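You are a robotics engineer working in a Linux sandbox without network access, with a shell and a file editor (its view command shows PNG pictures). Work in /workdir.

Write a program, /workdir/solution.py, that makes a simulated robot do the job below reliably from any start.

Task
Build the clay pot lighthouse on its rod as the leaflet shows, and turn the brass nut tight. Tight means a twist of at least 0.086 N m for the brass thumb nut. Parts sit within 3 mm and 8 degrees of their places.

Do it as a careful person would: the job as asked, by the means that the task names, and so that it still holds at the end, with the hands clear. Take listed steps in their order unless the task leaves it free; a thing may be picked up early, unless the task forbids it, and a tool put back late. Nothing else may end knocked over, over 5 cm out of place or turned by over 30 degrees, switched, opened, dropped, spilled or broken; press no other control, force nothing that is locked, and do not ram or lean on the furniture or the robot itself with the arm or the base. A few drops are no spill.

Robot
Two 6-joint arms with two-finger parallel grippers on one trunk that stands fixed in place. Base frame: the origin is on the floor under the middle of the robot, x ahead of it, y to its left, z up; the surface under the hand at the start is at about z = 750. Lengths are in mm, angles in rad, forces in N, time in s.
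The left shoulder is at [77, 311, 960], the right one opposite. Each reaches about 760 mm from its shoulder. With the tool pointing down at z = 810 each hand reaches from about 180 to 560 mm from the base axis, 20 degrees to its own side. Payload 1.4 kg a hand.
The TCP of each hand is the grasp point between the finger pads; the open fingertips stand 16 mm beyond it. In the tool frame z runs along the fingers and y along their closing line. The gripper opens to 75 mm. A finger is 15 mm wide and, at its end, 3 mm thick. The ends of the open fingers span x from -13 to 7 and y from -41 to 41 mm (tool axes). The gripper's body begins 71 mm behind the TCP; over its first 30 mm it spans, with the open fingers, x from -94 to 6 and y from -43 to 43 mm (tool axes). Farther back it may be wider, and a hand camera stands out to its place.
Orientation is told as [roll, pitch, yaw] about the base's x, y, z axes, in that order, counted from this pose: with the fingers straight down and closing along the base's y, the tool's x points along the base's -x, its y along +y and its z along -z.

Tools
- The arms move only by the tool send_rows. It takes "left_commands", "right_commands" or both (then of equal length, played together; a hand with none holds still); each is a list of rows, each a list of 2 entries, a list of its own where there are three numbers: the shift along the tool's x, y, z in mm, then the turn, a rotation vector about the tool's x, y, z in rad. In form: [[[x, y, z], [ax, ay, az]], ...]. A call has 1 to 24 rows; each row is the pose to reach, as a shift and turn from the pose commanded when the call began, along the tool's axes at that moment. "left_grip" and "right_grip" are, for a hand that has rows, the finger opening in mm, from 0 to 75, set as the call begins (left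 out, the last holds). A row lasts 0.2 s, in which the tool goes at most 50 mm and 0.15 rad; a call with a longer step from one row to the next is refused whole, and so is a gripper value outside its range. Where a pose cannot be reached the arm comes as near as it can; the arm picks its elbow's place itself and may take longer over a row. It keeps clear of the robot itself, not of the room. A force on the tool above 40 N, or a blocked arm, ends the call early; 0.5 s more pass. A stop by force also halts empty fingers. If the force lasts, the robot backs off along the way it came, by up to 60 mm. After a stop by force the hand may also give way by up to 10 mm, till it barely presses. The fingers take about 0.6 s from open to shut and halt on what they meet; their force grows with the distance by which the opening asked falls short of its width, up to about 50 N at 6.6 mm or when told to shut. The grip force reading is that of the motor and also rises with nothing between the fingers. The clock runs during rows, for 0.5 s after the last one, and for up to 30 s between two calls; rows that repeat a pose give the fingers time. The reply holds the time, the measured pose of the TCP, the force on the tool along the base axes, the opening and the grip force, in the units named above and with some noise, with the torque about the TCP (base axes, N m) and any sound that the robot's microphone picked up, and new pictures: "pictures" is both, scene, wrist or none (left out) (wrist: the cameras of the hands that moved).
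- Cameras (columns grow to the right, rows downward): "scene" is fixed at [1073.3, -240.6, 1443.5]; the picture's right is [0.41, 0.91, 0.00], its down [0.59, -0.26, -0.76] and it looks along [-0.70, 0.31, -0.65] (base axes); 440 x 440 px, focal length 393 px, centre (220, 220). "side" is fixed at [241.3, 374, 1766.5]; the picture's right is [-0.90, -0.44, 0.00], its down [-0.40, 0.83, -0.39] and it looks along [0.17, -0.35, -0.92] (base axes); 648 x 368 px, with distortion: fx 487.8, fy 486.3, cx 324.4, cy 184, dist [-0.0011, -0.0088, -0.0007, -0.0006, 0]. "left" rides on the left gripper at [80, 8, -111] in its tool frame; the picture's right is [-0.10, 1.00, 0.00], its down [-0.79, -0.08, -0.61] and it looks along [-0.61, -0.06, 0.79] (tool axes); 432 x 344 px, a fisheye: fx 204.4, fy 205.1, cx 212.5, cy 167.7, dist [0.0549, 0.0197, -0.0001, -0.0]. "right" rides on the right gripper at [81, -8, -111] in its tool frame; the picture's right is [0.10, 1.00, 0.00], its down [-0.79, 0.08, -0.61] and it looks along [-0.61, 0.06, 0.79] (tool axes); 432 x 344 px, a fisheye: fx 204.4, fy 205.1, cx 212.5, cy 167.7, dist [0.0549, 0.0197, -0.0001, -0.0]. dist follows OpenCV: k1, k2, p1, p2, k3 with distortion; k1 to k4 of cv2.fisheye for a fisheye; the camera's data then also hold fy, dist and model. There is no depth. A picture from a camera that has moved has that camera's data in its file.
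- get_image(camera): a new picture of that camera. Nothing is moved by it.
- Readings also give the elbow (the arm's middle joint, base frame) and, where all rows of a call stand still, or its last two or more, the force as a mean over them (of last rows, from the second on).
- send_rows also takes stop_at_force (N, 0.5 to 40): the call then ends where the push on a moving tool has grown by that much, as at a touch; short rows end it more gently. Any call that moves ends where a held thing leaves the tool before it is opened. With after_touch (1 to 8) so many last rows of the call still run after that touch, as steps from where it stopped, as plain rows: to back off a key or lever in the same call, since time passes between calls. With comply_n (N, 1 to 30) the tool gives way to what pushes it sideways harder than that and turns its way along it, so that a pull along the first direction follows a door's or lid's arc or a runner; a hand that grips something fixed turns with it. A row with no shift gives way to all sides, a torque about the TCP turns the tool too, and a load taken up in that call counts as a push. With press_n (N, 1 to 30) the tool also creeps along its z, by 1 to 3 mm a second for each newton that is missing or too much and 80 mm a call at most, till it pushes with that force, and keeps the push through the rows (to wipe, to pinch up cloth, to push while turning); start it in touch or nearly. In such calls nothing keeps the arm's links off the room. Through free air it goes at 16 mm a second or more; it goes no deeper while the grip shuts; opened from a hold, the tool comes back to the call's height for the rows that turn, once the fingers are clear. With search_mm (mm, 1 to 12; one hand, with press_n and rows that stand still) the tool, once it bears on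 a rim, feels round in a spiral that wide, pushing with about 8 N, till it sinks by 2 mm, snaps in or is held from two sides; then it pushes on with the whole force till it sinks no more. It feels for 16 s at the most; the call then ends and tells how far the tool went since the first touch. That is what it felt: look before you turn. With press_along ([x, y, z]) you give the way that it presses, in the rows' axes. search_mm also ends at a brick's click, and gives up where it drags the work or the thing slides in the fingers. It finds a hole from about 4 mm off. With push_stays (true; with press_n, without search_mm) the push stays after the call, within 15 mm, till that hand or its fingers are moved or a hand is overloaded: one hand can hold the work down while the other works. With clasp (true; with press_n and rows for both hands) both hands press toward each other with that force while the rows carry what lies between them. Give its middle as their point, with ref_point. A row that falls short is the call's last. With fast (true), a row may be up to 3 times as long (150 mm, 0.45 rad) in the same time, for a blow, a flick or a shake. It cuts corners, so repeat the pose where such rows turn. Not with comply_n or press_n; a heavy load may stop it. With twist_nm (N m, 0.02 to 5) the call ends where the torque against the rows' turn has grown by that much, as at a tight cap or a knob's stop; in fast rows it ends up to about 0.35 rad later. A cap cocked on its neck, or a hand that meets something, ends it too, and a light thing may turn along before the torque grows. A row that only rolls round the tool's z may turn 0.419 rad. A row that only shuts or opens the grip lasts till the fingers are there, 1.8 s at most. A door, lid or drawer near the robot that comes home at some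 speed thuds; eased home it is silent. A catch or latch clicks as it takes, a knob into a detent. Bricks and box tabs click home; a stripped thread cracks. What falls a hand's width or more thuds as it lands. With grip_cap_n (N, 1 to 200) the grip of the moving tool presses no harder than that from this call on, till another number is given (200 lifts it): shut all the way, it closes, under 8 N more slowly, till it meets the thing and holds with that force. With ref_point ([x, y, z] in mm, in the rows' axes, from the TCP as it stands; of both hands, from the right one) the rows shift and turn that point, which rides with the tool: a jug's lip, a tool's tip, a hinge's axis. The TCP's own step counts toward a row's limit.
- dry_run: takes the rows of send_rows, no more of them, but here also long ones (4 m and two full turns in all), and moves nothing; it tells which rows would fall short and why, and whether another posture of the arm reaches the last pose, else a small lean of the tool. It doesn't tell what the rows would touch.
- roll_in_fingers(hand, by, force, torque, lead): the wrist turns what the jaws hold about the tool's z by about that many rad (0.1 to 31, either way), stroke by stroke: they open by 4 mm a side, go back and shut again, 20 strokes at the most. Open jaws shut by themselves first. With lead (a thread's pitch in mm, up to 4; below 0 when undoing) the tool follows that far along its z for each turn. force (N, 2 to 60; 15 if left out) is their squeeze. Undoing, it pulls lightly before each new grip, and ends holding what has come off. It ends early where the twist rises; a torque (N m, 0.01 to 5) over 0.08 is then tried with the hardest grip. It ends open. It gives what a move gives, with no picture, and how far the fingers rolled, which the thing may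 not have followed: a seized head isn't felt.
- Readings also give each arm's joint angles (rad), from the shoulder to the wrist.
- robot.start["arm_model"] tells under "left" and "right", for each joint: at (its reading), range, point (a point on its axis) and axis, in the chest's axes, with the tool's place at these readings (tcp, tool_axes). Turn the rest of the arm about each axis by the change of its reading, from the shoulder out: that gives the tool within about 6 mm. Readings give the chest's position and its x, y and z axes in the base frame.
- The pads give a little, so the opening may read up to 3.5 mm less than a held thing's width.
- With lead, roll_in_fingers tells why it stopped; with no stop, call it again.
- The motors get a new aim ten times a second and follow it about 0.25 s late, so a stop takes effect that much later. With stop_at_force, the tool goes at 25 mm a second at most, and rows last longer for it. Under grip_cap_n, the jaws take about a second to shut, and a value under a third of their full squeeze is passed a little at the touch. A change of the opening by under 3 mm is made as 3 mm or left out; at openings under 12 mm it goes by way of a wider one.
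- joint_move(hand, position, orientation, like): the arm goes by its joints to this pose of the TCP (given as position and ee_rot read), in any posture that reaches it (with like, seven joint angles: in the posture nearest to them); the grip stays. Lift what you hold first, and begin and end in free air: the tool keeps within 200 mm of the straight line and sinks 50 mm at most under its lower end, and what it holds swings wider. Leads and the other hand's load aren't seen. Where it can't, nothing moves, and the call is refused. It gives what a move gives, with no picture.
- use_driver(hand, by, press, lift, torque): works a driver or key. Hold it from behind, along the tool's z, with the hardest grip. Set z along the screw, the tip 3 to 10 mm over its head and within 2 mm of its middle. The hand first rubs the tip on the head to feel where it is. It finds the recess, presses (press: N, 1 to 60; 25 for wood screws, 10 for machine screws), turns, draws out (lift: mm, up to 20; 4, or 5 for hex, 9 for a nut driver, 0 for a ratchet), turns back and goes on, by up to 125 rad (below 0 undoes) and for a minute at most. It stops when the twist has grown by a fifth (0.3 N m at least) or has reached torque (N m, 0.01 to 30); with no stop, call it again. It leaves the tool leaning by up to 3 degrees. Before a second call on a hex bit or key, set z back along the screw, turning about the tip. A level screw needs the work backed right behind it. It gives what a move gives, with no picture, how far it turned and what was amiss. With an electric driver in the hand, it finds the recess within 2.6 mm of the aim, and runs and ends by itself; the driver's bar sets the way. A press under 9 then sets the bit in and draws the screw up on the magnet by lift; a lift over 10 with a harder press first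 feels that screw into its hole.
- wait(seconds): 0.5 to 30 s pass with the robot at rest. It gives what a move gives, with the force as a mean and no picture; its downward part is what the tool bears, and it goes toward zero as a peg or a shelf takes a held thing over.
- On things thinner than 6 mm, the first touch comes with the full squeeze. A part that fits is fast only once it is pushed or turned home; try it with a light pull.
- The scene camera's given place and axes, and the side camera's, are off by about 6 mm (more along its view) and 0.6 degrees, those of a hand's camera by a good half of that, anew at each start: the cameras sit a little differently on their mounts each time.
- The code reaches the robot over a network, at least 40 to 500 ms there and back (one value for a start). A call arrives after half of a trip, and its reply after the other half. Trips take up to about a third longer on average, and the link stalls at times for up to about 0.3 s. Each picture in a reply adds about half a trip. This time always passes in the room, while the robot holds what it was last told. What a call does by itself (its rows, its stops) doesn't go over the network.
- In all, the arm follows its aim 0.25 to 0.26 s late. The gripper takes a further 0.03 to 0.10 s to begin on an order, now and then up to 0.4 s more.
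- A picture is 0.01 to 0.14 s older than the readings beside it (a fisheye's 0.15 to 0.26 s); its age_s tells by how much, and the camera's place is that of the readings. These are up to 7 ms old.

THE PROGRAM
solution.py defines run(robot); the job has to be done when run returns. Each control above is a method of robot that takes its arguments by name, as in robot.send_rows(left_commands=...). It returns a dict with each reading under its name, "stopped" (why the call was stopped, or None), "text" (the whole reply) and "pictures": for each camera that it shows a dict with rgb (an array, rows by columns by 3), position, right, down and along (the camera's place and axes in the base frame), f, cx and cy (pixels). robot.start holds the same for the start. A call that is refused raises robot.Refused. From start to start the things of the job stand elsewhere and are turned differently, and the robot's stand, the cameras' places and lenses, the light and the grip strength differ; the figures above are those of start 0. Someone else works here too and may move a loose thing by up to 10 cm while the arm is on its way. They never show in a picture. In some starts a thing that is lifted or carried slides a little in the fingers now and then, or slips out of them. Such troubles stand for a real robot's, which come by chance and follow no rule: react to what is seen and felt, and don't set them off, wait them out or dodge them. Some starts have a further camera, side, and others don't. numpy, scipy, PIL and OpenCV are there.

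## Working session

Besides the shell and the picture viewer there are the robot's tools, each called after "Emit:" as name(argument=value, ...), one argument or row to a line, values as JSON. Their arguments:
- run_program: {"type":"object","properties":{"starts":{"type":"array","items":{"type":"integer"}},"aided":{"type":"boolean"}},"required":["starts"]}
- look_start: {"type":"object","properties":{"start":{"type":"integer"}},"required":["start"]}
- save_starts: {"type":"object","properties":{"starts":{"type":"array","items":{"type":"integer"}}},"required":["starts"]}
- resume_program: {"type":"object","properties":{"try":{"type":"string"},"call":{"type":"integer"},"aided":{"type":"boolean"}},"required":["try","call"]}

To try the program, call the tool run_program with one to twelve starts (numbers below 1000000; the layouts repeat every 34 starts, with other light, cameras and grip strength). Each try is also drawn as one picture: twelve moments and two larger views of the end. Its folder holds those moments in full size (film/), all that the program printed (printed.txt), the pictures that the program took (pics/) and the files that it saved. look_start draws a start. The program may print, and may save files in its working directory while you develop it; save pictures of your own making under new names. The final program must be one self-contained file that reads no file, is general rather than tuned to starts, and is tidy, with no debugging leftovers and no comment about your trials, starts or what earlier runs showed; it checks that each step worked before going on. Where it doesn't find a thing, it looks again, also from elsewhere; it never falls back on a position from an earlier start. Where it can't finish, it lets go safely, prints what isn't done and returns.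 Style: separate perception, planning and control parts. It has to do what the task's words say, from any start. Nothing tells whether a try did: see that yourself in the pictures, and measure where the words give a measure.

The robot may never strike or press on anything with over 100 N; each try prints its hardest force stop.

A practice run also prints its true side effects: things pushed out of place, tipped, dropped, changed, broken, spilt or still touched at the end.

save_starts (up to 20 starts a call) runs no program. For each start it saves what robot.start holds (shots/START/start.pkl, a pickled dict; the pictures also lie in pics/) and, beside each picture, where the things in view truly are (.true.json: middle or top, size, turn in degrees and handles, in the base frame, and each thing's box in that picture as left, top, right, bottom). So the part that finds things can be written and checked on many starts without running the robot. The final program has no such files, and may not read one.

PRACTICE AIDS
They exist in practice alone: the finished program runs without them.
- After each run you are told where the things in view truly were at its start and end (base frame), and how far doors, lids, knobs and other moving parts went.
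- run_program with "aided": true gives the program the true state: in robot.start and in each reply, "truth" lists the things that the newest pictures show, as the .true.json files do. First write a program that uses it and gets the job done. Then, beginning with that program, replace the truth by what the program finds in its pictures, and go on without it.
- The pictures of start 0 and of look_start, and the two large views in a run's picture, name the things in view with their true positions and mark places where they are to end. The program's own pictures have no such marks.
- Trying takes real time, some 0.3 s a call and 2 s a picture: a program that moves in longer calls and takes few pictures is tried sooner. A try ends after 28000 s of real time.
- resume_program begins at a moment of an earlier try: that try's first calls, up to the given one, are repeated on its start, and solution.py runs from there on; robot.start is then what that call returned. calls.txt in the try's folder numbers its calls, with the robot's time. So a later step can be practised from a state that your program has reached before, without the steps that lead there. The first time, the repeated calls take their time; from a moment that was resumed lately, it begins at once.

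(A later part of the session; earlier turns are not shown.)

```bash
cd /workdir; wc -l src/*.py; cat src/1_geometry.py src/2_things.py src/3_world.py
```

```text
   192 src/1_geometry.py
   198 src/2_things.py
   150 src/3_world.py
   204 src/4_view.py
   283 src/5_perceive.py
   303 src/6_plan.py
   110 src/7_arms.py
   588 src/8_build.py
  2028 total
"""Build the clay pot lighthouse on its rod and turn the brass nut tight.

The arms read their pose only roughly, so every picture feeds one filter that
holds the places of the parts together with the errors of arms and cameras.
The file has four parts: models, perception, planning and control.
Lengths are in mm, angles in rad, and poses are 4 x 4 matrices.
"""
import itertools
from dataclasses import dataclass, replace

import cv2
import numpy as np
from scipy.sparse.csgraph import dijkstra
from scipy.spatial.transform import Rotation

# =============================================================================
# Models: poses, the robot and the things of the job
# =============================================================================

DEG = np.pi / 180
X, Y, Z = range(3)
HANDS = ("left", "right")
OTHER = {"left": "right", "right": "left"}
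SIDE = {"left": 1, "right": -1}


def shift(x=0.0, y=0.0, z=0.0):
    pose = np.eye(4)
    pose[:3, 3] = x, y, z
    return pose


def turn(axis, angle):
    """A turn about one axis; an array of angles gives an array of poses."""
    pose = np.zeros(np.shape(angle) + (4, 4))
    i, j = (axis + 1) % 3, (axis + 2) % 3
    pose[..., i, i] = pose[..., j, j] = np.cos(angle)
    pose[..., j, i] = np.sin(angle)
    pose[..., i, j] = -pose[..., j, i]
    pose[..., axis, axis] = pose[..., 3, 3] = 1
    return pose


def inverse(pose):
    return np.linalg.inv(pose)


def from_vector(vector):
    """The pose of a shift (first three) and a rotation vector (last three)."""
    pose = shift(*vector[:3])
    pose[:3, :3] = cv2.Rodrigues(np.array(vector[3:], float))[0]
    return pose


def to_vector(pose):
    return np.r_[pose[:3, 3], Rotation.from_matrix(pose[:3, :3]).as_rotvec()]


def nudged(pose, vector):
    """The pose shifted, and turned about its own origin, along the base axes."""
    new = from_vector(vector)
    new[:3, :3] = new[:3, :3] @ pose[:3, :3]
    new[:3, 3] += pose[:3, 3]
    return new


def difference(pose, reference):
    """The vector that nudges the reference into the pose."""
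    spin = Rotation.from_matrix(pose[:3, :3] @ reference[:3, :3].T).as_rotvec()
    return np.r_[pose[:3, 3] - reference[:3, 3], spin]


def travel(nudge):
    """The size of a nudge in mm, with its turn taken at a hand's length."""
    return length(nudge[:3]) + 200 * length(nudge[3:])


def place(pose, points):
    """Points given in the pose's frame, told in its parent's frame."""
    return points @ np.swapaxes(pose[..., :3, :3], -1, -2) + pose[..., None, :3, 3]


def length(vectors):
    return np.sqrt(np.sum(np.square(vectors), axis=-1))


def unit(vectors):
    return vectors / (length(vectors)[..., None] + 1e-12)


def carried(source, target):
    """The matrix that tells a nudge of one pose as the nudge of another fixed to it."""
    x, y, z = target[:3, 3] - source[:3, 3]
    matrix = np.eye(6)
    matrix[:3, 3:] = (0, z, -y), (-z, 0, x), (y, -x, 0)
    return matrix


def pose_along(axis, origin):
    """A pose at the origin whose z lies along the axis."""
    heading, lean = np.arctan2(axis[1], axis[0]), np.arctan2(np.hypot(axis[0], axis[1]), axis[2])
    return shift(*origin) @ turn(Z, heading) @ turn(Y, lean) @ turn(Z, -heading)


def spun_like(pose, model):
    """The pose turned about its own z till its x points as nearly as it can like the model's."""
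    x, y, _ = pose[:3, :3].T @ model[:3, 0]
    return pose @ turn(Z, np.arctan2(y, x))


# --- The arms -----------------------------------------------------------------

TOOL_DOWN = np.diag([-1.0, 1, -1, 1])
JOINT_AXES = (Z, Y, Y, Y, Z, X)
LINKS = [shift(*v) for v in ((0, 0, 0), (20, 0, 0), (0, 0, 264), (245, 0, 60), (74, 0, 0), (0, 0, 0))]
FLANGE = shift(166.3, 0, -44) @ turn(Y, np.pi / 2)
SHOULDER = {hand: shift(60, 300 * SIDE[hand], 960) for hand in HANDS}
JOINT_LOW = np.array([-2.2, -1.536, -1.22, -1.536, -1.536, -2.059])
JOINT_HIGH = np.array([2.2, 2.059, 1.483, 1.536, 1.536, 2.059])
STIFFNESS = np.array([80, 80, 80, 11, 11, 11.0])                  # N m per rad
FRICTION_LAG = np.array([0.1, 0.4, 0.25, 0.4, 0.25, 0.15]) * DEG  # a joint trails its aim by this
LINK_MASSES = ((1, (0, 0, 132), 1.2), (1, (0, 0, 264), 0.3), (2, (122, 0, 30), 0.6),
               (2, (245, 0, 60), 0.4), (3, (74, 0, 0), 0.4), (5, (60, 0, 0), 0.7))
FULL_OPENING = 75.0


def attitude(heading, lean):
    """Fingers that lean from straight down toward the heading and close level."""
    return turn(Z, heading) @ turn(Y, -np.asarray(lean)) @ TOOL_DOWN


def link_frames(shoulder, joints):
    """The frames of the six links and, last, of the tool."""
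    frames, frame = [], shoulder
    for k, (link, axis) in enumerate(zip(LINKS, JOINT_AXES)):
        frame = frame @ link @ turn(axis, joints[..., k])
        frames.append(frame)
    return frames + [frame @ FLANGE]


def joints_for(shoulder, tool):
    """The joint angles for tool poses; NaN where the arm is too short."""
    flange = inverse(shoulder) @ tool @ inverse(FLANGE)
    wrist = flange[..., :3, 3]
    heading = np.arctan2(wrist[..., 1], wrist[..., 0])
    m = turn(Z, -heading) @ flange
    pitch = np.arctan2(-m[..., 2, 0], m[..., 0, 0])
    yaw = np.arcsin(np.clip(m[..., 1, 0], -1, 1))
    roll = np.arctan2(-m[..., 1, 2], m[..., 1, 1])
    out = np.hypot(wrist[..., 0], wrist[..., 1]) - LINKS[1][0, 3] - LINKS[4][0, 3] * np.cos(pitch)
    up = wrist[..., 2] + LINKS[4][0, 3] * np.sin(pitch)
    upper, fore = LINKS[2][2, 3], length(LINKS[3][:3, 3])
    cosine = (out ** 2 + up ** 2 - upper ** 2 - fore ** 2) / (2 * upper * fore)
    bend = np.arccos(np.where(np.abs(cosine) < 1.005, np.clip(cosine, -1, 1), np.nan))
    lean = np.arctan2(out, up) - np.arctan2(fore * np.sin(bend), upper + fore * np.cos(bend))
    elbow = bend - np.arctan2(LINKS[3][0, 3], LINKS[3][2, 3])
    return np.stack([heading, lean, elbow, pitch - lean - elbow, yaw, roll], -1)


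def joint_room(joints):
    """How far the joints are from their nearest limit; negative if out of reach."""
    return np.nan_to_num(np.minimum(joints - JOINT_LOW, JOINT_HIGH - joints).min(-1), nan=-1.0)


def jacobian(frames):
    """The tool's shift and turn for a turn of each joint."""
    axes = np.array([frame[:3, axis] for frame, axis in zip(frames, JOINT_AXES)])
    levers = frames[-1][:3, 3] - np.array([frame[:3, 3] for frame in frames[:6]])
    return np.c_[np.cross(axes, levers), axes].T


def gravity_torques(frames):
    """The torque of the arm's own weight on each joint, in N m."""
    torques = np.zeros(frames[0].shape[:-2] + (6,))
    for link, point, mass in LINK_MASSES:
        centre = frames[link] @ np.r_[point, 1]
        for k in range(1, link + 1):
            lever, axis = centre - frames[k][..., 3], frames[k][..., JOINT_AXES[k]]
            torques[..., k] += 9.8e-3 * mass * (lever[..., 0] * axis[..., 1] - lever[..., 1] * axis[..., 0])
    return torques


def read_pose(reply, hand):
    roll, pitch, yaw = reply[hand + "_ee_rot"]
    return shift(*reply[hand + "_position"]) @ turn(Z, yaw) @ turn(Y, pitch) @ turn(X, roll) @ TOOL_DOWN


def picture_pose(picture):
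    pose = shift(*picture["position"])
    u, _, v = np.linalg.svd(np.c_[picture["right"], picture["down"], picture["along"]])
    pose[:3, :3] = u @ v
    return pose


# --- Shapes -------------------------------------------------------------------

class Solid:
    """A body of revolution, given by (radius, height) corners from foot to top."""

    def __init__(self, *profile):
        self.profile = np.array(profile, float)
        self.radius, self.height = self.profile[:, 0].max(), self.profile[-1, 1]
        self.middle = np.array([0, 0, self.height / 2])
        self.extent = np.hypot(self.radius, self.height / 2)

    def outline(self, eye, step):
        """Points and tangents of the rims and flanks that show as edges from the eye."""
        points, tangents = [], []
        for r, z in self.profile:
            a = np.linspace(0, 2 * np.pi, int(np.clip(2 * np.pi * r / step, 6, 70)), endpoint=False)
            points.append(np.c_[r * np.cos(a), r * np.sin(a), z + 0 * a])
            tangents.append(np.c_[-np.sin(a), np.cos(a), 0 * a])
        for (r0, z0), (r1, z1) in zip(self.profile, self.profile[1:]):
            grazing = (r0 + (r1 - r0) / (z1 - z0) * (eye[2] - z0)) / (np.hypot(eye[0], eye[1]) + 1e-9)
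            if z1 - z0 < 1.5 or abs(grazing) >= 1:
                continue
            count = int(np.clip((z1 - z0) / step, 2, 40))
            share = (np.arange(count)[:, None] + 0.5) / count
            for a in np.arctan2(eye[1], eye[0]) + np.arccos(grazing) * np.array([-1, 1]):
                low, high = (np.array([r * np.cos(a), r * np.sin(a), z]) for r, z in ((r0, z0), (r1, z1)))
                points.append(low + share * (high - low))
                tangents.append(np.tile(unit(high - low), (count, 1)))
        points, tangents = np.vstack(points), np.vstack(tangents)
        seen = ~self.hides(points, eye)
        return points[seen], tangents[seen]

    def skin(self, eye):
        """Points spread over the faces that are turned well toward the eye."""
        corners = np.vstack([(0.4 * self.profile[0, 0], 0), self.profile, (0.4 * self.profile[-1, 0], self.height)])
        a = np.linspace(0, 2 * np.pi, 14, endpoint=False)
        points, area = [], self.radius * (self.radius + self.height)
        for (r0, z0), (r1, z1) in zip(corners, corners[1:]):
            rings = round(5 * (r0 + r1) / 2 * np.hypot(r1 - r0, z1 - z0) / area + 0.2)
            normal = unit(np.c_[(z1 - z0) * np.cos(a), (z1 - z0) * np.sin(a), r0 - r1 + 0 * a])
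            for share in (np.arange(rings) + 0.5) / max(rings, 1):
                r, z = r0 + share * (r1 - r0), z0 + share * (z1 - z0)
                ring = np.c_[r * np.cos(a), r * np.sin(a), z + 0 * a]
                points.append(ring[np.sum(normal * unit(eye - ring), 1) > 0.35])
        return np.vstack(points)

    def hides(self, points, eye):
        """Which of the points this body hides from the eye."""
        way = unit(eye - points)
        nearest = np.sum((self.middle - points) * way, 1)
        first = np.maximum(nearest - self.extent, 0)[:, None]
        span = np.maximum(nearest[:, None] + self.extent - first, 0)
        share = np.linspace(0.02, 1, 28) ** np.where(first > 0, 1, 2)
        ray = points[:, None] + way[:, None] * (first + span * share)[..., None]
        wall = np.interp(ray[..., 2], self.profile[:, 1], self.profile[:, 0], left=0, right=0)
        return np.any(np.hypot(ray[..., 0], ray[..., 1]) < wall - 0.01, axis=1)

    def distance(self, points):
        """About how far the points lie outside the body."""
        wall = np.interp(points[..., 2], self.profile[:, 1], self.profile[:, 0])
        beside = np.hypot(points[..., 0], points[..., 1]) - wall
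        beyond = np.abs(points[..., 2] - self.height / 2) - self.height / 2
        return np.minimum(np.maximum(beside, beyond), 0) + np.hypot(np.maximum(beside, 0), np.maximum(beyond, 0))

    def depth(self, lean):
        """How far the body reaches below its middle when its axis leans so."""
        r, z = self.profile.T
        return np.max(r * abs(np.sin(lean)) + (self.height / 2 - z) * np.cos(lean))

    def resting_leans(self):
        """The leans of the axis at which the body rests on a flat top."""
        leans = np.arange(-1, 182) * DEG
        depths = np.array([self.depth(lean) for lean in leans])
        return leans[1:-1][(depths[1:-1] < depths[:-2]) & (depths[1:-1] < depths[2:])]


class Lines:
    """A shape that is known by some of its straight edges."""

    def __init__(self, *chains):
        self.chains = [np.array(chain, float) for chain in chains]
        corners = np.vstack(self.chains)
        self.middle = (corners.min(0) + corners.max(0)) / 2
        self.extent = length(corners - self.middle).max()

    def outline(self, eye, step):
        points, tangents = [], []
        for chain in self.chains:
            for a, b in zip(chain, chain[1:]):
                count = int(np.clip(length(b - a) / step, 1, 80))
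                points.append(a + (np.arange(count)[:, None] + 0.5) / count * (b - a))
                tangents.append(np.tile(unit(b - a), (count, 1)))
        return np.vstack(points), np.vstack(tangents)


class Box:
    def __init__(self, low, high):
        self.middle, self.half = np.add(high, low) / 2, np.subtract(high, low) / 2

    def distance(self, points):
        out = np.abs(points - self.middle) - self.half
        return np.minimum(out.max(-1), 0) + length(np.maximum(out, 0))


# --- The gripper, in the tool frame; a finger's y counts from its pad -----------

FINGER_CORNERS = np.array([(6.5, 0, 16), (6.5, 3, 16), (-8, 0, 16), (-8, 3, 16), (6.5, 19, -40),
                           (6.5, 0, -59), (6.5, 24, -59), (-57, 0, -59), (-57, 14, -59)])
FINGER_EDGES = ([(6.5, 2.94, 14), (6.5, 4.37, 6), (6.5, 5.92, -3), (6.5, 7.77, -12), (6.5, 12.07, -22),
                 (6.5, 16.18, -32)], [(-6.24, 0, 14), (-13.84, 0, 6), (-20.97, 0, -4), (-29.81, 0, -18)])
FINGER_BALLS = np.array([(3.5, 1.5, 13, 3), (-5, 1.5, 13, 3), (2.5, 2.5, 0, 4), (-13, 2.5, 0, 4),
                         (1, 4.5, -15, 5.5), (-11, 4, -15, 5), (-23, 3, -15, 5), (-1, 8, -32, 8), (-17, 6, -32, 7),
                         (-33, 4, -32, 6), (-4, 12, -50, 11), (-25, 9, -50, 10), (-44, 6, -50, 8)])
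PALM_CORNERS = np.array(list(itertools.product((-94, 6), (-52, 52), (-54, -125))), float)


def on_fingers(points, opening):
    """Points of one finger, told for both fingers at this opening."""
    points = np.array(points, float)
    points[:, 1] += opening / 2
    mirrored = points.copy()
    mirrored[:, 1] *= -1
    return points, mirrored


def arm_balls(frames):
    """Centres and radii of balls that cover an arm from its elbow to the palm and camera."""
    centres = [place(frames[link], np.array(points, float)) for link, points, _ in ARM_BALLS]
    return np.concatenate(centres, -2), np.concatenate([[r] * len(points) for _, points, r in ARM_BALLS])


ARM_BALLS = (
    (1, [(0, 0, z) for z in (90, 150, 210, 264)], 46),
    (2, [(30, 0, 55), (80, 0, 60), (130, 0, 60), (180, 0, 60), (245, 0, 60)], 42),
    (3, [(40, 0, 20), (74, 0, 25), (74, 0, -10)], 42),
    (6, [(-44, 0, -110), (-44, 0, -140)], 38),
    (6, [(x, y, -83) for x in (-72, -44, -16) for y in (-29, 0, 29)], 24),
    (6, [(10, 0, -135), (40, 0, -133), (65, 0, -128)], 14),
    (6, [(82, y, -119) for y in (-12, 12)], 17),
)
OPEN_FINGERS = Lines(*(chain for edge in FINGER_EDGES for chain in on_fingers(edge, FULL_OPENING)))

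PLATFORM = Box((-80, -430, 803), (160, 430, 857))      # the beam that the arms stand on
ARM_FOOT = Box((-42, -42, -105), (42, 42, 45))         # round the shoulder
PLATFORM_PIECES = [np.array(list(itertools.product((x, x + 80), (y, y + 86), (803, 857))), float)
                   for x in (0, 80) for y in range(-430, 430, 86)]


# --- The things of the job ------------------------------------------------------

@dataclass(frozen=True)
class Part:
    name: str
    colours: tuple
    shape: Solid
    seat: float          # height of its foot over the board once it is built in
    bore: float          # height over its foot at which the rod has to find its hole
    grip: float          # height over its foot down to which the fingers reach
    width: float         # the opening that is read while it is held there
    lean: float          # the hand's best lean from the part's axis, in degrees
    reversible: bool = False


PARTS = (
    Part("large pot", ("white", "black"), Solid((34.6, 0), (34.6, 16.8), (30.6, 17.2), (19.7, 60.2)),
         seat=16, bore=56, grip=28, width=52.5, lean=60),
    Part("long spacer", ("tan",), Solid((9.3, 0), (9.3, 41)),
         seat=76, bore=0, grip=19, width=18.3, lean=60, reversible=True),
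    Part("medium pot", ("red",), Solid((28.6, 0), (28.6, 12), (25.3, 12.5), (16, 49.3)),
         seat=71, bore=45, grip=22, width=44, lean=58),
    Part("short spacer", ("brown",), Solid((9.2, 0), (9.2, 31.5)),
         seat=121, bore=0, grip=9, width=18.3, lean=44, reversible=True),
    Part("small pot", ("white",), Solid((23.1, 0), (23.1, 10.2), (21, 10.6), (13.4, 39.8)),
         seat=116, bore=36, grip=13, width=36, lean=44),
    Part("railed gallery", ("black",), Solid((25.5, 0), (25.5, 15)),
         seat=156, bore=0, grip=2.2, width=51.3, lean=36),
    Part("lantern", ("yellow",), Solid((12.5, 0), (12.5, 25.8)),
         seat=161, bore=0, grip=11, width=24.9, lean=40, reversible=True),
    Part("lantern roof", ("red",), Solid((20.7, 0), (20.7, 6.8), (3.6, 16.8)),
         seat=187, bore=0, grip=2.0, width=40.8, lean=36),
    Part("brass thumb nut", ("brass",), Solid((11.3, 0), (11.3, 10.1), (7.7, 14.4), (2, 17.3)),
         seat=205, bore=0, grip=2.0, width=22.2, lean=36),
)
NUT = PARTS[-1]
ROD_TOP = 213.0
DISC = Solid((59.5, 0), (59.5, 15))
ROD = Solid((2.7, 0), (2.7, ROD_TOP))
STAND = Solid(*DISC.profile, (ROD.radius, DISC.height + 0.1), (ROD.radius, ROD_TOP))
STAND.skin = DISC.skin      # the rod has no colour of its own
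BOARD_TOP, TABLE_TOP = 759.0, 750.0
BOARD_HALF = np.array([170.0, 350.0])     # its x points away from the robot
BOARD = Lines([(*(BOARD_HALF * corner), 0) for corner in ((1, 1), (-1, 1), (-1, -1), (1, -1), (1, 1))])
BOARD_SLAB = Box((*-BOARD_HALF, -40), (*BOARD_HALF, 0))
# Room that is left to the leaflet on its stand and to the craft things beyond the board, in the board's frame.
SURROUNDINGS = ((Box((0, -235, 0), (220, 235, 300)), shift(BOARD_HALF[0] + 28, -55, -9) @ turn(Y, 24 * DEG)),
                (Box((105, 405, -9), (450, 900, 120)), np.eye(4)))


# =============================================================================
# Perception
# =============================================================================

def spread(shifts, turns):
    """Standard deviations of a pose, from mm and degrees."""
    return np.r_[np.broadcast_to(shifts, 3), np.broadcast_to(turns, 3) * DEG]


ARM_MEAN = np.r_[np.zeros(12), np.array([0, 0.05, 0.1, 0.65, 1.7, 0]) * DEG]
ARM_SPREAD = np.r_[spread(9, 1.1), np.array([0.6, 0.6, 0.7, 3, 3, 3, 0, 0.04, 0.07, 0.35, 0.8, 0]) * DEG]
WOBBLE_SPREAD, WOBBLE_RANGE = spread(0.8, 0.2), 150.0
MOUNT_SPREAD, FIXED_CAMERA_SPREAD = spread(2.6, 0.3), spread(7, 0.6)
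RESTING_SPREAD = spread((1, 1, 0.3), (0.1, 0.1, 0))


class World:
    """The poses of all things and the errors of the robot, as one Kalman filter.

    An arm's error is a nudge of its shoulder, an offset and a sag for each joint,
    and a wobble of the tool that is drawn anew as the arm travels. Cameras and
    bodies are nudges of an anchor pose, which is fixed in the room or to a parent.
    """

    def __init__(self, start):
        self.slots, self.state, self.cov = {}, np.zeros(0), np.zeros((0, 0))
        self.anchor, self.parent, self.shape = {}, {}, {}
        self.reading = {hand: read_pose(start, hand) for hand in HANDS}
        self.opening = dict.fromkeys(HANDS, FULL_OPENING)
        for hand in HANDS:
            self._restart(hand + " arm", ARM_SPREAD, ARM_MEAN)
            self._restart(hand + " wobble", WOBBLE_SPREAD)
            self.put(hand + " fingers", self.pose(hand), np.zeros(6), hand, OPEN_FINGERS)
        for camera, picture in start["pictures"].items():
            if camera in HANDS:
                mount = inverse(self.reading[camera]) @ picture_pose(picture)
                self.put(camera + " camera", self.pose(camera) @ mount, MOUNT_SPREAD, camera)
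            else:
                self.put(camera + " camera", picture_pose(picture), FIXED_CAMERA_SPREAD)

    def _restart(self, name, deviations, mean=0.0):
        if name not in self.slots:
            self.slots[name] = slice(len(self.state), len(self.state) + len(deviations))
            self.state, self.cov = (np.pad(a, (0, len(deviations))) for a in (self.state, self.cov))
        slot = self.slots[name]
        self.state[slot] = mean
        self.cov[slot, :] = self.cov[:, slot] = 0
        self.cov[slot, slot] = np.diag(np.square(deviations))

    def put(self, name, pose, deviations, parent=None, shape=None):
        """Start a thing afresh at this pose; the deviations lie along its parent's axes."""
        self.anchor[name] = pose if parent is None else inverse(self.pose(parent)) @ pose
        self.parent[name] = parent
        self._restart(name, deviations)
        if shape is not None:
            self.shape[name] = shape

    def forget(self, name):
        self.shape.pop(name, None)

    def loosen(self, name, deviations):
        slot = self.slots[name]
        self.cov[slot, slot] += np.diag(np.square(deviations))

    def set_reading(self, hand, reading):
        kept = np.exp(-max(travel(difference(reading, self.reading[hand])) - 0.6, 0) / WOBBLE_RANGE)
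        slot = self.slots[hand + " wobble"]
        self.state[slot] *= kept
        self.cov[slot, :] *= kept
        self.cov[:, slot] *= kept
        self.loosen(hand + " wobble", np.sqrt(1 - kept ** 2) * WOBBLE_SPREAD)
        self.reading[hand] = reading

    def joints(self, hand):
        return joints_for(SHOULDER[hand], self.reading[hand])

    def _arm_errors(self, hand, joints):
        errors = self.state[self.slots[hand + " arm"]]
        torques = gravity_torques(link_frames(SHOULDER[hand], joints))
        return nudged(SHOULDER[hand], errors[:6]), errors[6:12] + errors[12:] * torques, torques

    def links(self, hand, joints):
        """Where the links truly are when the joints read so."""
        shoulder, offsets, _ = self._arm_errors(hand, joints)
        return link_frames(shoulder, joints + offsets)

    def solve(self, hand, tool):
        """The joint readings at which the tool truly has these poses."""
        shoulder = self._arm_errors(hand, np.zeros(6))[0]
        true = joints_for(shoulder, tool)
        joints = true - self._arm_errors(hand, true)[1]
        return true - self._arm_errors(hand, joints)[1]

    def pose(self, name):
        if name in HANDS:
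            return nudged(self.links(name, self.joints(name))[-1], self.state[self.slots[name + " wobble"]])
        pose = nudged(self.anchor[name], self.state[self.slots[name]])
        return pose if self.parent[name] is None else self.pose(self.parent[name]) @ pose

    def locate(self, name):
        """A thing's pose, and the nudge that a change of the state gives it."""
        gain = np.zeros((6, len(self.state)))
        if name in HANDS:
            joints = self.joints(name)
            shoulder, offsets, torques = self._arm_errors(name, joints)
            frames = link_frames(shoulder, joints + offsets)
            by_joint = jacobian(frames)
            gain[:, self.slots[name + " arm"]] = np.c_[carried(shoulder, frames[-1]), by_joint, by_joint * torques]
            gain[:, self.slots[name + " wobble"]] = np.eye(6)
            return nudged(frames[-1], self.state[self.slots[name + " wobble"]]), gain
        parent, parent_gain = (np.eye(4), gain) if self.parent[name] is None else self.locate(self.parent[name])
        pose = parent @ nudged(self.anchor[name], self.state[self.slots[name]])
        gain = carried(parent, pose) @ parent_gain
        gain[:, self.slots[name]] = np.kron(np.eye(2), parent[:3, :3])
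        return pose, gain

    def between(self, name, reference):
        """Both poses, and the nudge of the first against the second for a change of the state."""
        (pose, gain), (base, base_gain) = self.locate(name), self.locate(reference)
        return pose, base, gain - carried(base, pose) @ base_gain

    def doubt(self, name, reference):
        """The covariance of one thing's pose against another's."""
        gain = self.between(name, reference)[2]
        return gain @ self.cov @ gain.T

    def update(self, name, camera, first_guess, measure, windows):
        """Fit a body to a picture; measure(body, camera, window) gives information and pull."""
        prior = self.state.copy()
        pose, eye, gain = self.between(name, camera)
        # No picture tells a pose better than this, least of all its distance.
        floor = np.diag(np.square(np.repeat([0.2, 0.25 / self.shape[name].extent], 3)))
        if isinstance(self.shape[name], Solid):
            sight = 0.012 * (pose - eye)[:3, 3]
            floor[:3, :3] += np.outer(sight, sight)
        cross = self.cov @ gain.T
        self.state = prior + cross @ np.linalg.solve(gain @ cross + 1e-6 * floor, first_guess)
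        for window in windows:
            pose, eye, gain = self.between(name, camera)
            information, pull, fit = measure(pose, eye, window)
            cross = self.cov @ gain.T
            blend = np.linalg.inv(np.eye(6) + information @ (gain @ cross + floor))
            self.state = prior + cross @ blend @ (pull + information @ gain @ (self.state - prior))
        cov = self.cov - cross @ blend @ information @ cross.T
        fitted, self.state = self.state, prior
        moved = gain @ (fitted - prior)
        surprise = moved @ np.linalg.solve(gain @ cross + floor, moved)
        return fit * (surprise < 45), fitted, (cov + cov.T) / 2
```

```bash
cd /workdir; cat src/4_view.py
```

```text
# Mean and spread of log(red / green), log(blue / green) and log(green), less those of the board.
PALETTE = {
    "white": ((0.21, 0.14, 0.05), (0.05, 0.07, 0.42)),
    "black": ((0.16, 0.2, -1.0), (0.06, 0.09, 0.35)),
    "tan": ((0.3, -0.05, -0.05), (0.055, 0.08, 0.36)),
    "brown": ((0.4, -0.06, -0.75), (0.1, 0.11, 0.33)),
    "red": ((1.12, 0.08, -1.0), (0.22, 0.13, 0.4)),
    "yellow": ((0.32, -0.9, 0.12), (0.065, 0.33, 0.38)),
    "brass": ((0.39, -0.62, -0.35), (0.1, 0.26, 0.42)),
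    "blue": ((-0.14, 0.52, -0.25), (0.07, 0.11, 0.35)),
}


class View:
    """One picture with its camera model, and what can be measured in it."""

    def __init__(self, camera, picture, world, board_tones):
        self.camera, self.picture = camera + " camera", picture
        self.hand = camera if camera in HANDS else None
        if self.hand:
            world.set_reading(camera, picture_pose(picture) @ inverse(world.anchor[self.camera]))
        self.readings, self.openings = dict(world.reading), dict(world.opening)
        self.pose = world.pose(self.camera)
        self.image = cv2.GaussianBlur(picture["rgb"].astype(np.float32), (0, 0), 0.6)
        red, green, blue = np.moveaxis(np.log(self.image + 8), 2, 0)
        self.tones = np.dstack([red - green, blue - green, green])
        self.greenness = self.image @ np.float32([-0.7, 1, -0.3])
        self.on_board = (0.7 * red + 0.3 * blue < green - 0.1) & (blue < green - 0.1) & (red < green + 0.03)
        if self.on_board.sum() > 2500 or camera not in board_tones:
            board_tones[camera] = np.median(self.tones[self.on_board], 0) if self.on_board.any() else np.zeros(3)
        self.tones -= board_tones[camera].astype(np.float32)
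        across, down = (cv2.Sobel(self.image, -1, *order) / 8 for order in ((1, 0), (0, 1)))
        tensor = np.dstack([(across * across).sum(2), (across * down).sum(2), (down * down).sum(2)])
        self.tensor = cv2.GaussianBlur(tensor, (0, 0), 0.8)
        self.likeness_maps = {}
        self.mask_robot(world)

    def project(self, points, eye=None):
        eye = self.pose if eye is None else eye
        seen = (points - eye[:3, 3]) @ eye[:3, :3]
        off_axis, k = np.hypot(seen[..., 0], seen[..., 1]) + 1e-9, self.picture.get("dist")
        if self.picture.get("model") == "fisheye":
            angle = np.arctan2(off_axis, seen[..., 2])
            flat = seen[..., :2] * (angle * np.polyval([*k[::-1], 1], angle ** 2) / off_axis)[..., None]
        else:
            flat = seen[..., :2] / np.maximum(seen[..., 2:], 1)
            if k is not None:
                square = np.minimum(np.sum(flat ** 2, -1, keepdims=True), 1.5)
                skewed = 2 * flat * (flat @ [k[3], k[2]])[..., None] + square * [k[3], k[2]]
                flat = flat * np.polyval([k[4], k[1], k[0], 1], square) + skewed
        focal = self.picture["f"], self.picture.get("fy", self.picture["f"])
        return flat * focal + (self.picture["cx"], self.picture["cy"])

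    @staticmethod
    def sample(image, pixels, way=cv2.INTER_LINEAR):
        grid = pixels.reshape(len(pixels), -1, 2).astype(np.float32)
        return cv2.remap(image, grid, None, way).reshape(pixels.shape[:-1] + image.shape[2:])

    def mask_robot(self, world):
        """Note for each pixel how far it sees before the robot is in the way."""
        rows, columns = self.image.shape[:2]
        self.free = np.zeros((rows, columns), np.float32)
        self.free[4:-4, 4:-4] = np.inf
        for hand in HANDS:
            frames = world.links(hand, joints_for(SHOULDER[hand], self.readings[hand]))
            hulls = [place(frames[-1], corners) for corners in on_fingers(FINGER_CORNERS, self.openings[hand])]
            if hand == self.hand:
                own = world.pose(hand) @ inverse(frames[-1])
                for hull in hulls + [place(frames[-1], PALM_CORNERS)]:
                    self._cover(self.project(place(own, hull)), 0)
                continue
            for hull in hulls:
                self._cover(self.project(hull), length(hull.mean(0) - self.pose[:3, 3]) - 25)
            ring = turn(Z, np.arange(10) * np.pi / 5)[:, :3, 0]
            for centre, radius in zip(*arm_balls(frames)):
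                way = centre - self.pose[:3, 3]
                if way @ self.pose[:3, 2] > 0.2 * length(way):
                    self._cover(self.project(place(pose_along(way, centre), radius * ring)), length(way))
        for piece in PLATFORM_PIECES:
            if np.all((piece - self.pose[:3, 3]) @ self.pose[:3, 2] > 0):
                self._cover(self.project(piece), length(piece - self.pose[:3, 3]).max())
        if self.hand:
            v, u = np.mgrid[:rows, :columns]
            self.free[np.hypot(u - columns / 2, v - rows / 2) > 0.54 * columns] = 0

    def _cover(self, pixels, distance):
        patch = np.zeros(self.free.shape, np.uint8)
        hull = cv2.convexHull(np.clip(pixels, -2000, 2000).round().astype(np.int32))
        cv2.polylines(cv2.fillConvexPoly(patch, hull, 1), [hull], True, 1, 2)
        self.free[(patch > 0) & (self.free > distance)] = distance

    def shows(self, points, blockers=(), eye=None):
        """Which points are in the picture and hidden neither by the robot nor by the blockers."""
        centre = (self.pose if eye is None else eye)[:3, 3]
        if not len(points):
            return np.zeros(0, bool)
        seen = self.sample(self.free, self.project(points, eye), cv2.INTER_NEAREST) > length(points - centre)
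        for shape, pose in blockers:
            way, middle = unit(points - centre), place(pose, shape.middle)[0] - centre
            near = seen & (length(np.cross(way, middle)) < shape.extent)
            if near.any():
                back = inverse(pose)
                seen[near] = ~shape.hides(place(back, points[near]), place(back, centre)[0])
        return seen

    def pixel_size(self, shape, pose):
        return length(place(pose, shape.middle)[0] - self.pose[:3, 3]) / self.picture["f"]

    def outline(self, shape, pose, blockers=(), eye=None):
        """The visible edge points of a body and their tangents, in its own frame."""
        centre = (self.pose if eye is None else eye)[:3, 3]
        points, tangents = shape.outline(place(inverse(pose), centre)[0], 2.5 * self.pixel_size(shape, pose))
        seen = self.shows(place(pose, points), blockers, eye)
        return points[seen], tangents[seen]

    def skin(self, shape, pose, blockers=()):
        """The visible points on a body's faces, and the share of the faces that they stand for."""
        points = place(pose, shape.skin(place(inverse(pose), self.pose[:3, 3])[0]))
        seen = self.shows(points, blockers)
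        return points[seen], seen.mean() if len(seen) else 0.0

    def linearise(self, points, pose, eye=None):
        """The pixels of points, and their change with a nudge of the body that bears them."""
        pixels = self.project(points[:, None] + np.vstack([np.zeros(3), 0.1 * np.eye(3)]), eye)
        by_shift = np.swapaxes(pixels[:, 1:] - pixels[:, :1], 1, 2) / 0.1
        return pixels[:, 0], np.concatenate([by_shift, np.cross((points - pose[:3, 3])[:, None], by_shift)], 2)

    def edge_lines(self, outline, pose, eye=None):
        """Pixels, their change with a nudge, and outward normals of an outline."""
        pixels, change = self.linearise(place(pose, outline[0]), pose, eye)
        along = unit(np.einsum("nij,nj->ni", change[..., :3], outline[1] @ pose[:3, :3].T))
        normals = np.c_[-along[:, 1], along[:, 0]]
        return pixels, change, normals

    def seek_edges(self, pixels, normals, window, board):
        """How far along each normal the nearest good edge lies, and how sure it is."""
        steps = np.arange(-window - 1, window + 1.01, 0.5)
        line = pixels[:, None] + normals[:, None] * steps[:, None]
        beside = normals[:, None, ::-1] * (1, -1)
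        image = self.greenness[..., None] if board else self.image
        profile = sum(self.sample(image, line + k * beside, cv2.INTER_CUBIC) for k in (-1, 0, 0, 1)) / 4
        if board:
            profile = cv2.GaussianBlur(profile, (0, 1), max(window / 5, 0.1))
            slope = 2 * max(window / 8, 1) * (profile[:, :-2] - profile[:, 2:])
        else:
            slope = length(profile[:, 2:] - profile[:, :-2])
        before, here, after = slope[:, :-2], slope[:, 1:-1], slope[:, 2:]
        merit = np.minimum(here, 25) * np.exp(-(steps[2:-2] / window) ** 2) * ((here >= before) & (here > after))
        best = np.arange(len(pixels)), merit.argmax(1)
        bend = np.minimum(before[best] - 2 * here[best] + after[best], -1e-6)
        offset = steps[2:-2][best[1]] + np.clip(0.25 * (before[best] - after[best]) / bend, -0.5, 0.5)
        return offset, np.clip((here[best] - 2.5) / 8, 0, 1) * (merit[best] > 0)

    def measure(self, shape, outline, pose, eye, window, play=0.15):
        """What the edges tell about a nudge of the body: information, pull and the share that fits."""
        pixels, change, normals = self.edge_lines(outline, pose, eye)
        centre = self.project(place(pose, shape.middle), eye)
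        normals *= np.where(np.sum(normals * (pixels - centre), 1) < 0, -1, 1)[:, None]
        offset, sure = self.seek_edges(pixels, normals, window, shape is BOARD)
        # The last three unknowns are a shift and a swelling of the outline that no pose explains.
        rows = np.c_[np.einsum("ni,nij->nj", normals, change), normals, np.ones(len(pixels))]
        slack = np.diag(np.r_[np.zeros(6), 1 / np.square([play, play, 0.25])])
        noise = max(0.5, window / 4)
        weights = sure / (1 + (offset / (0.4 * window)) ** 2) ** 2 / noise ** 2
        full, pull = rows.T @ (rows * weights[:, None]) + slack, rows.T @ (weights * offset)
        fold = full[:6, 6:] @ np.linalg.inv(full[6:, 6:])
        tolerance = np.clip(0.9 / self.pixel_size(shape, pose), 0.9, 1.8)
        fit = np.mean(np.minimum(2 * sure, 1) * np.exp(-(offset / tolerance) ** 2))
        return full[:6, :6] - fold @ full[6:, :6], pull[:6] - fold @ pull[6:], fit

    def likeness(self, colours):
        """For each pixel, how well it matches one of these colours."""
        if colours not in self.likeness_maps:
            misfit = np.min([np.square((self.tones - np.float32(mean)) / np.float32(deviation)).sum(2)
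                             for mean, deviation in map(PALETTE.get, colours)], 0)
            self.likeness_maps[colours] = 1 / (1 + np.square(misfit / 7))
        return self.likeness_maps[colours]

    def rate(self, shape, colours, pose, nudges, blockers):
        """Edge support, own colour and colour round about for nudges of a body, its visible share and edge count."""
        outline, (skin, share) = self.outline(shape, pose, blockers), self.skin(shape, pose, blockers)
        ratings, count = np.zeros((3, len(nudges))), len(outline[0])
        if count < 8:
            return ratings, 0.0, count
        pixels, change, normals = self.edge_lines(outline, pose)
        moved = pixels[:, None] + np.swapaxes(change @ nudges.T, 1, 2)
        ratings[0] = self.edge_support(moved, normals)
        if len(skin) < 3:
            return ratings, 0.0, count
        skin_pixels, skin_change = self.linearise(skin, pose)
        rim = cv2.convexHull(pixels.astype(np.float32), returnPoints=False)[:, 0]
        outward = unit(pixels[rim] - self.project(place(pose, shape.middle)))
        inside = skin_pixels[:, None] + np.swapaxes(skin_change @ nudges.T, 1, 2)
        ratings[1:] = [self.sample(self.likeness(colours), where).mean(0)
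                       for where in (inside, moved[rim] + 3 * outward[:, None])]
        return ratings, share, count

    def edge_support(self, pixels, normals):
        """The mean strength of edges that run as expected, for each placing (second axis) of an outline."""
        uu, uv, vv = np.moveaxis(self.sample(self.tensor, pixels), -1, 0)
        a, b = normals[:, :1], normals[:, 1:]
        return np.mean(np.maximum(2 * (uu * a * a + 2 * uv * a * b + vv * b * b) - uu - vv, 0) / (uu + vv + 12), 0)
```

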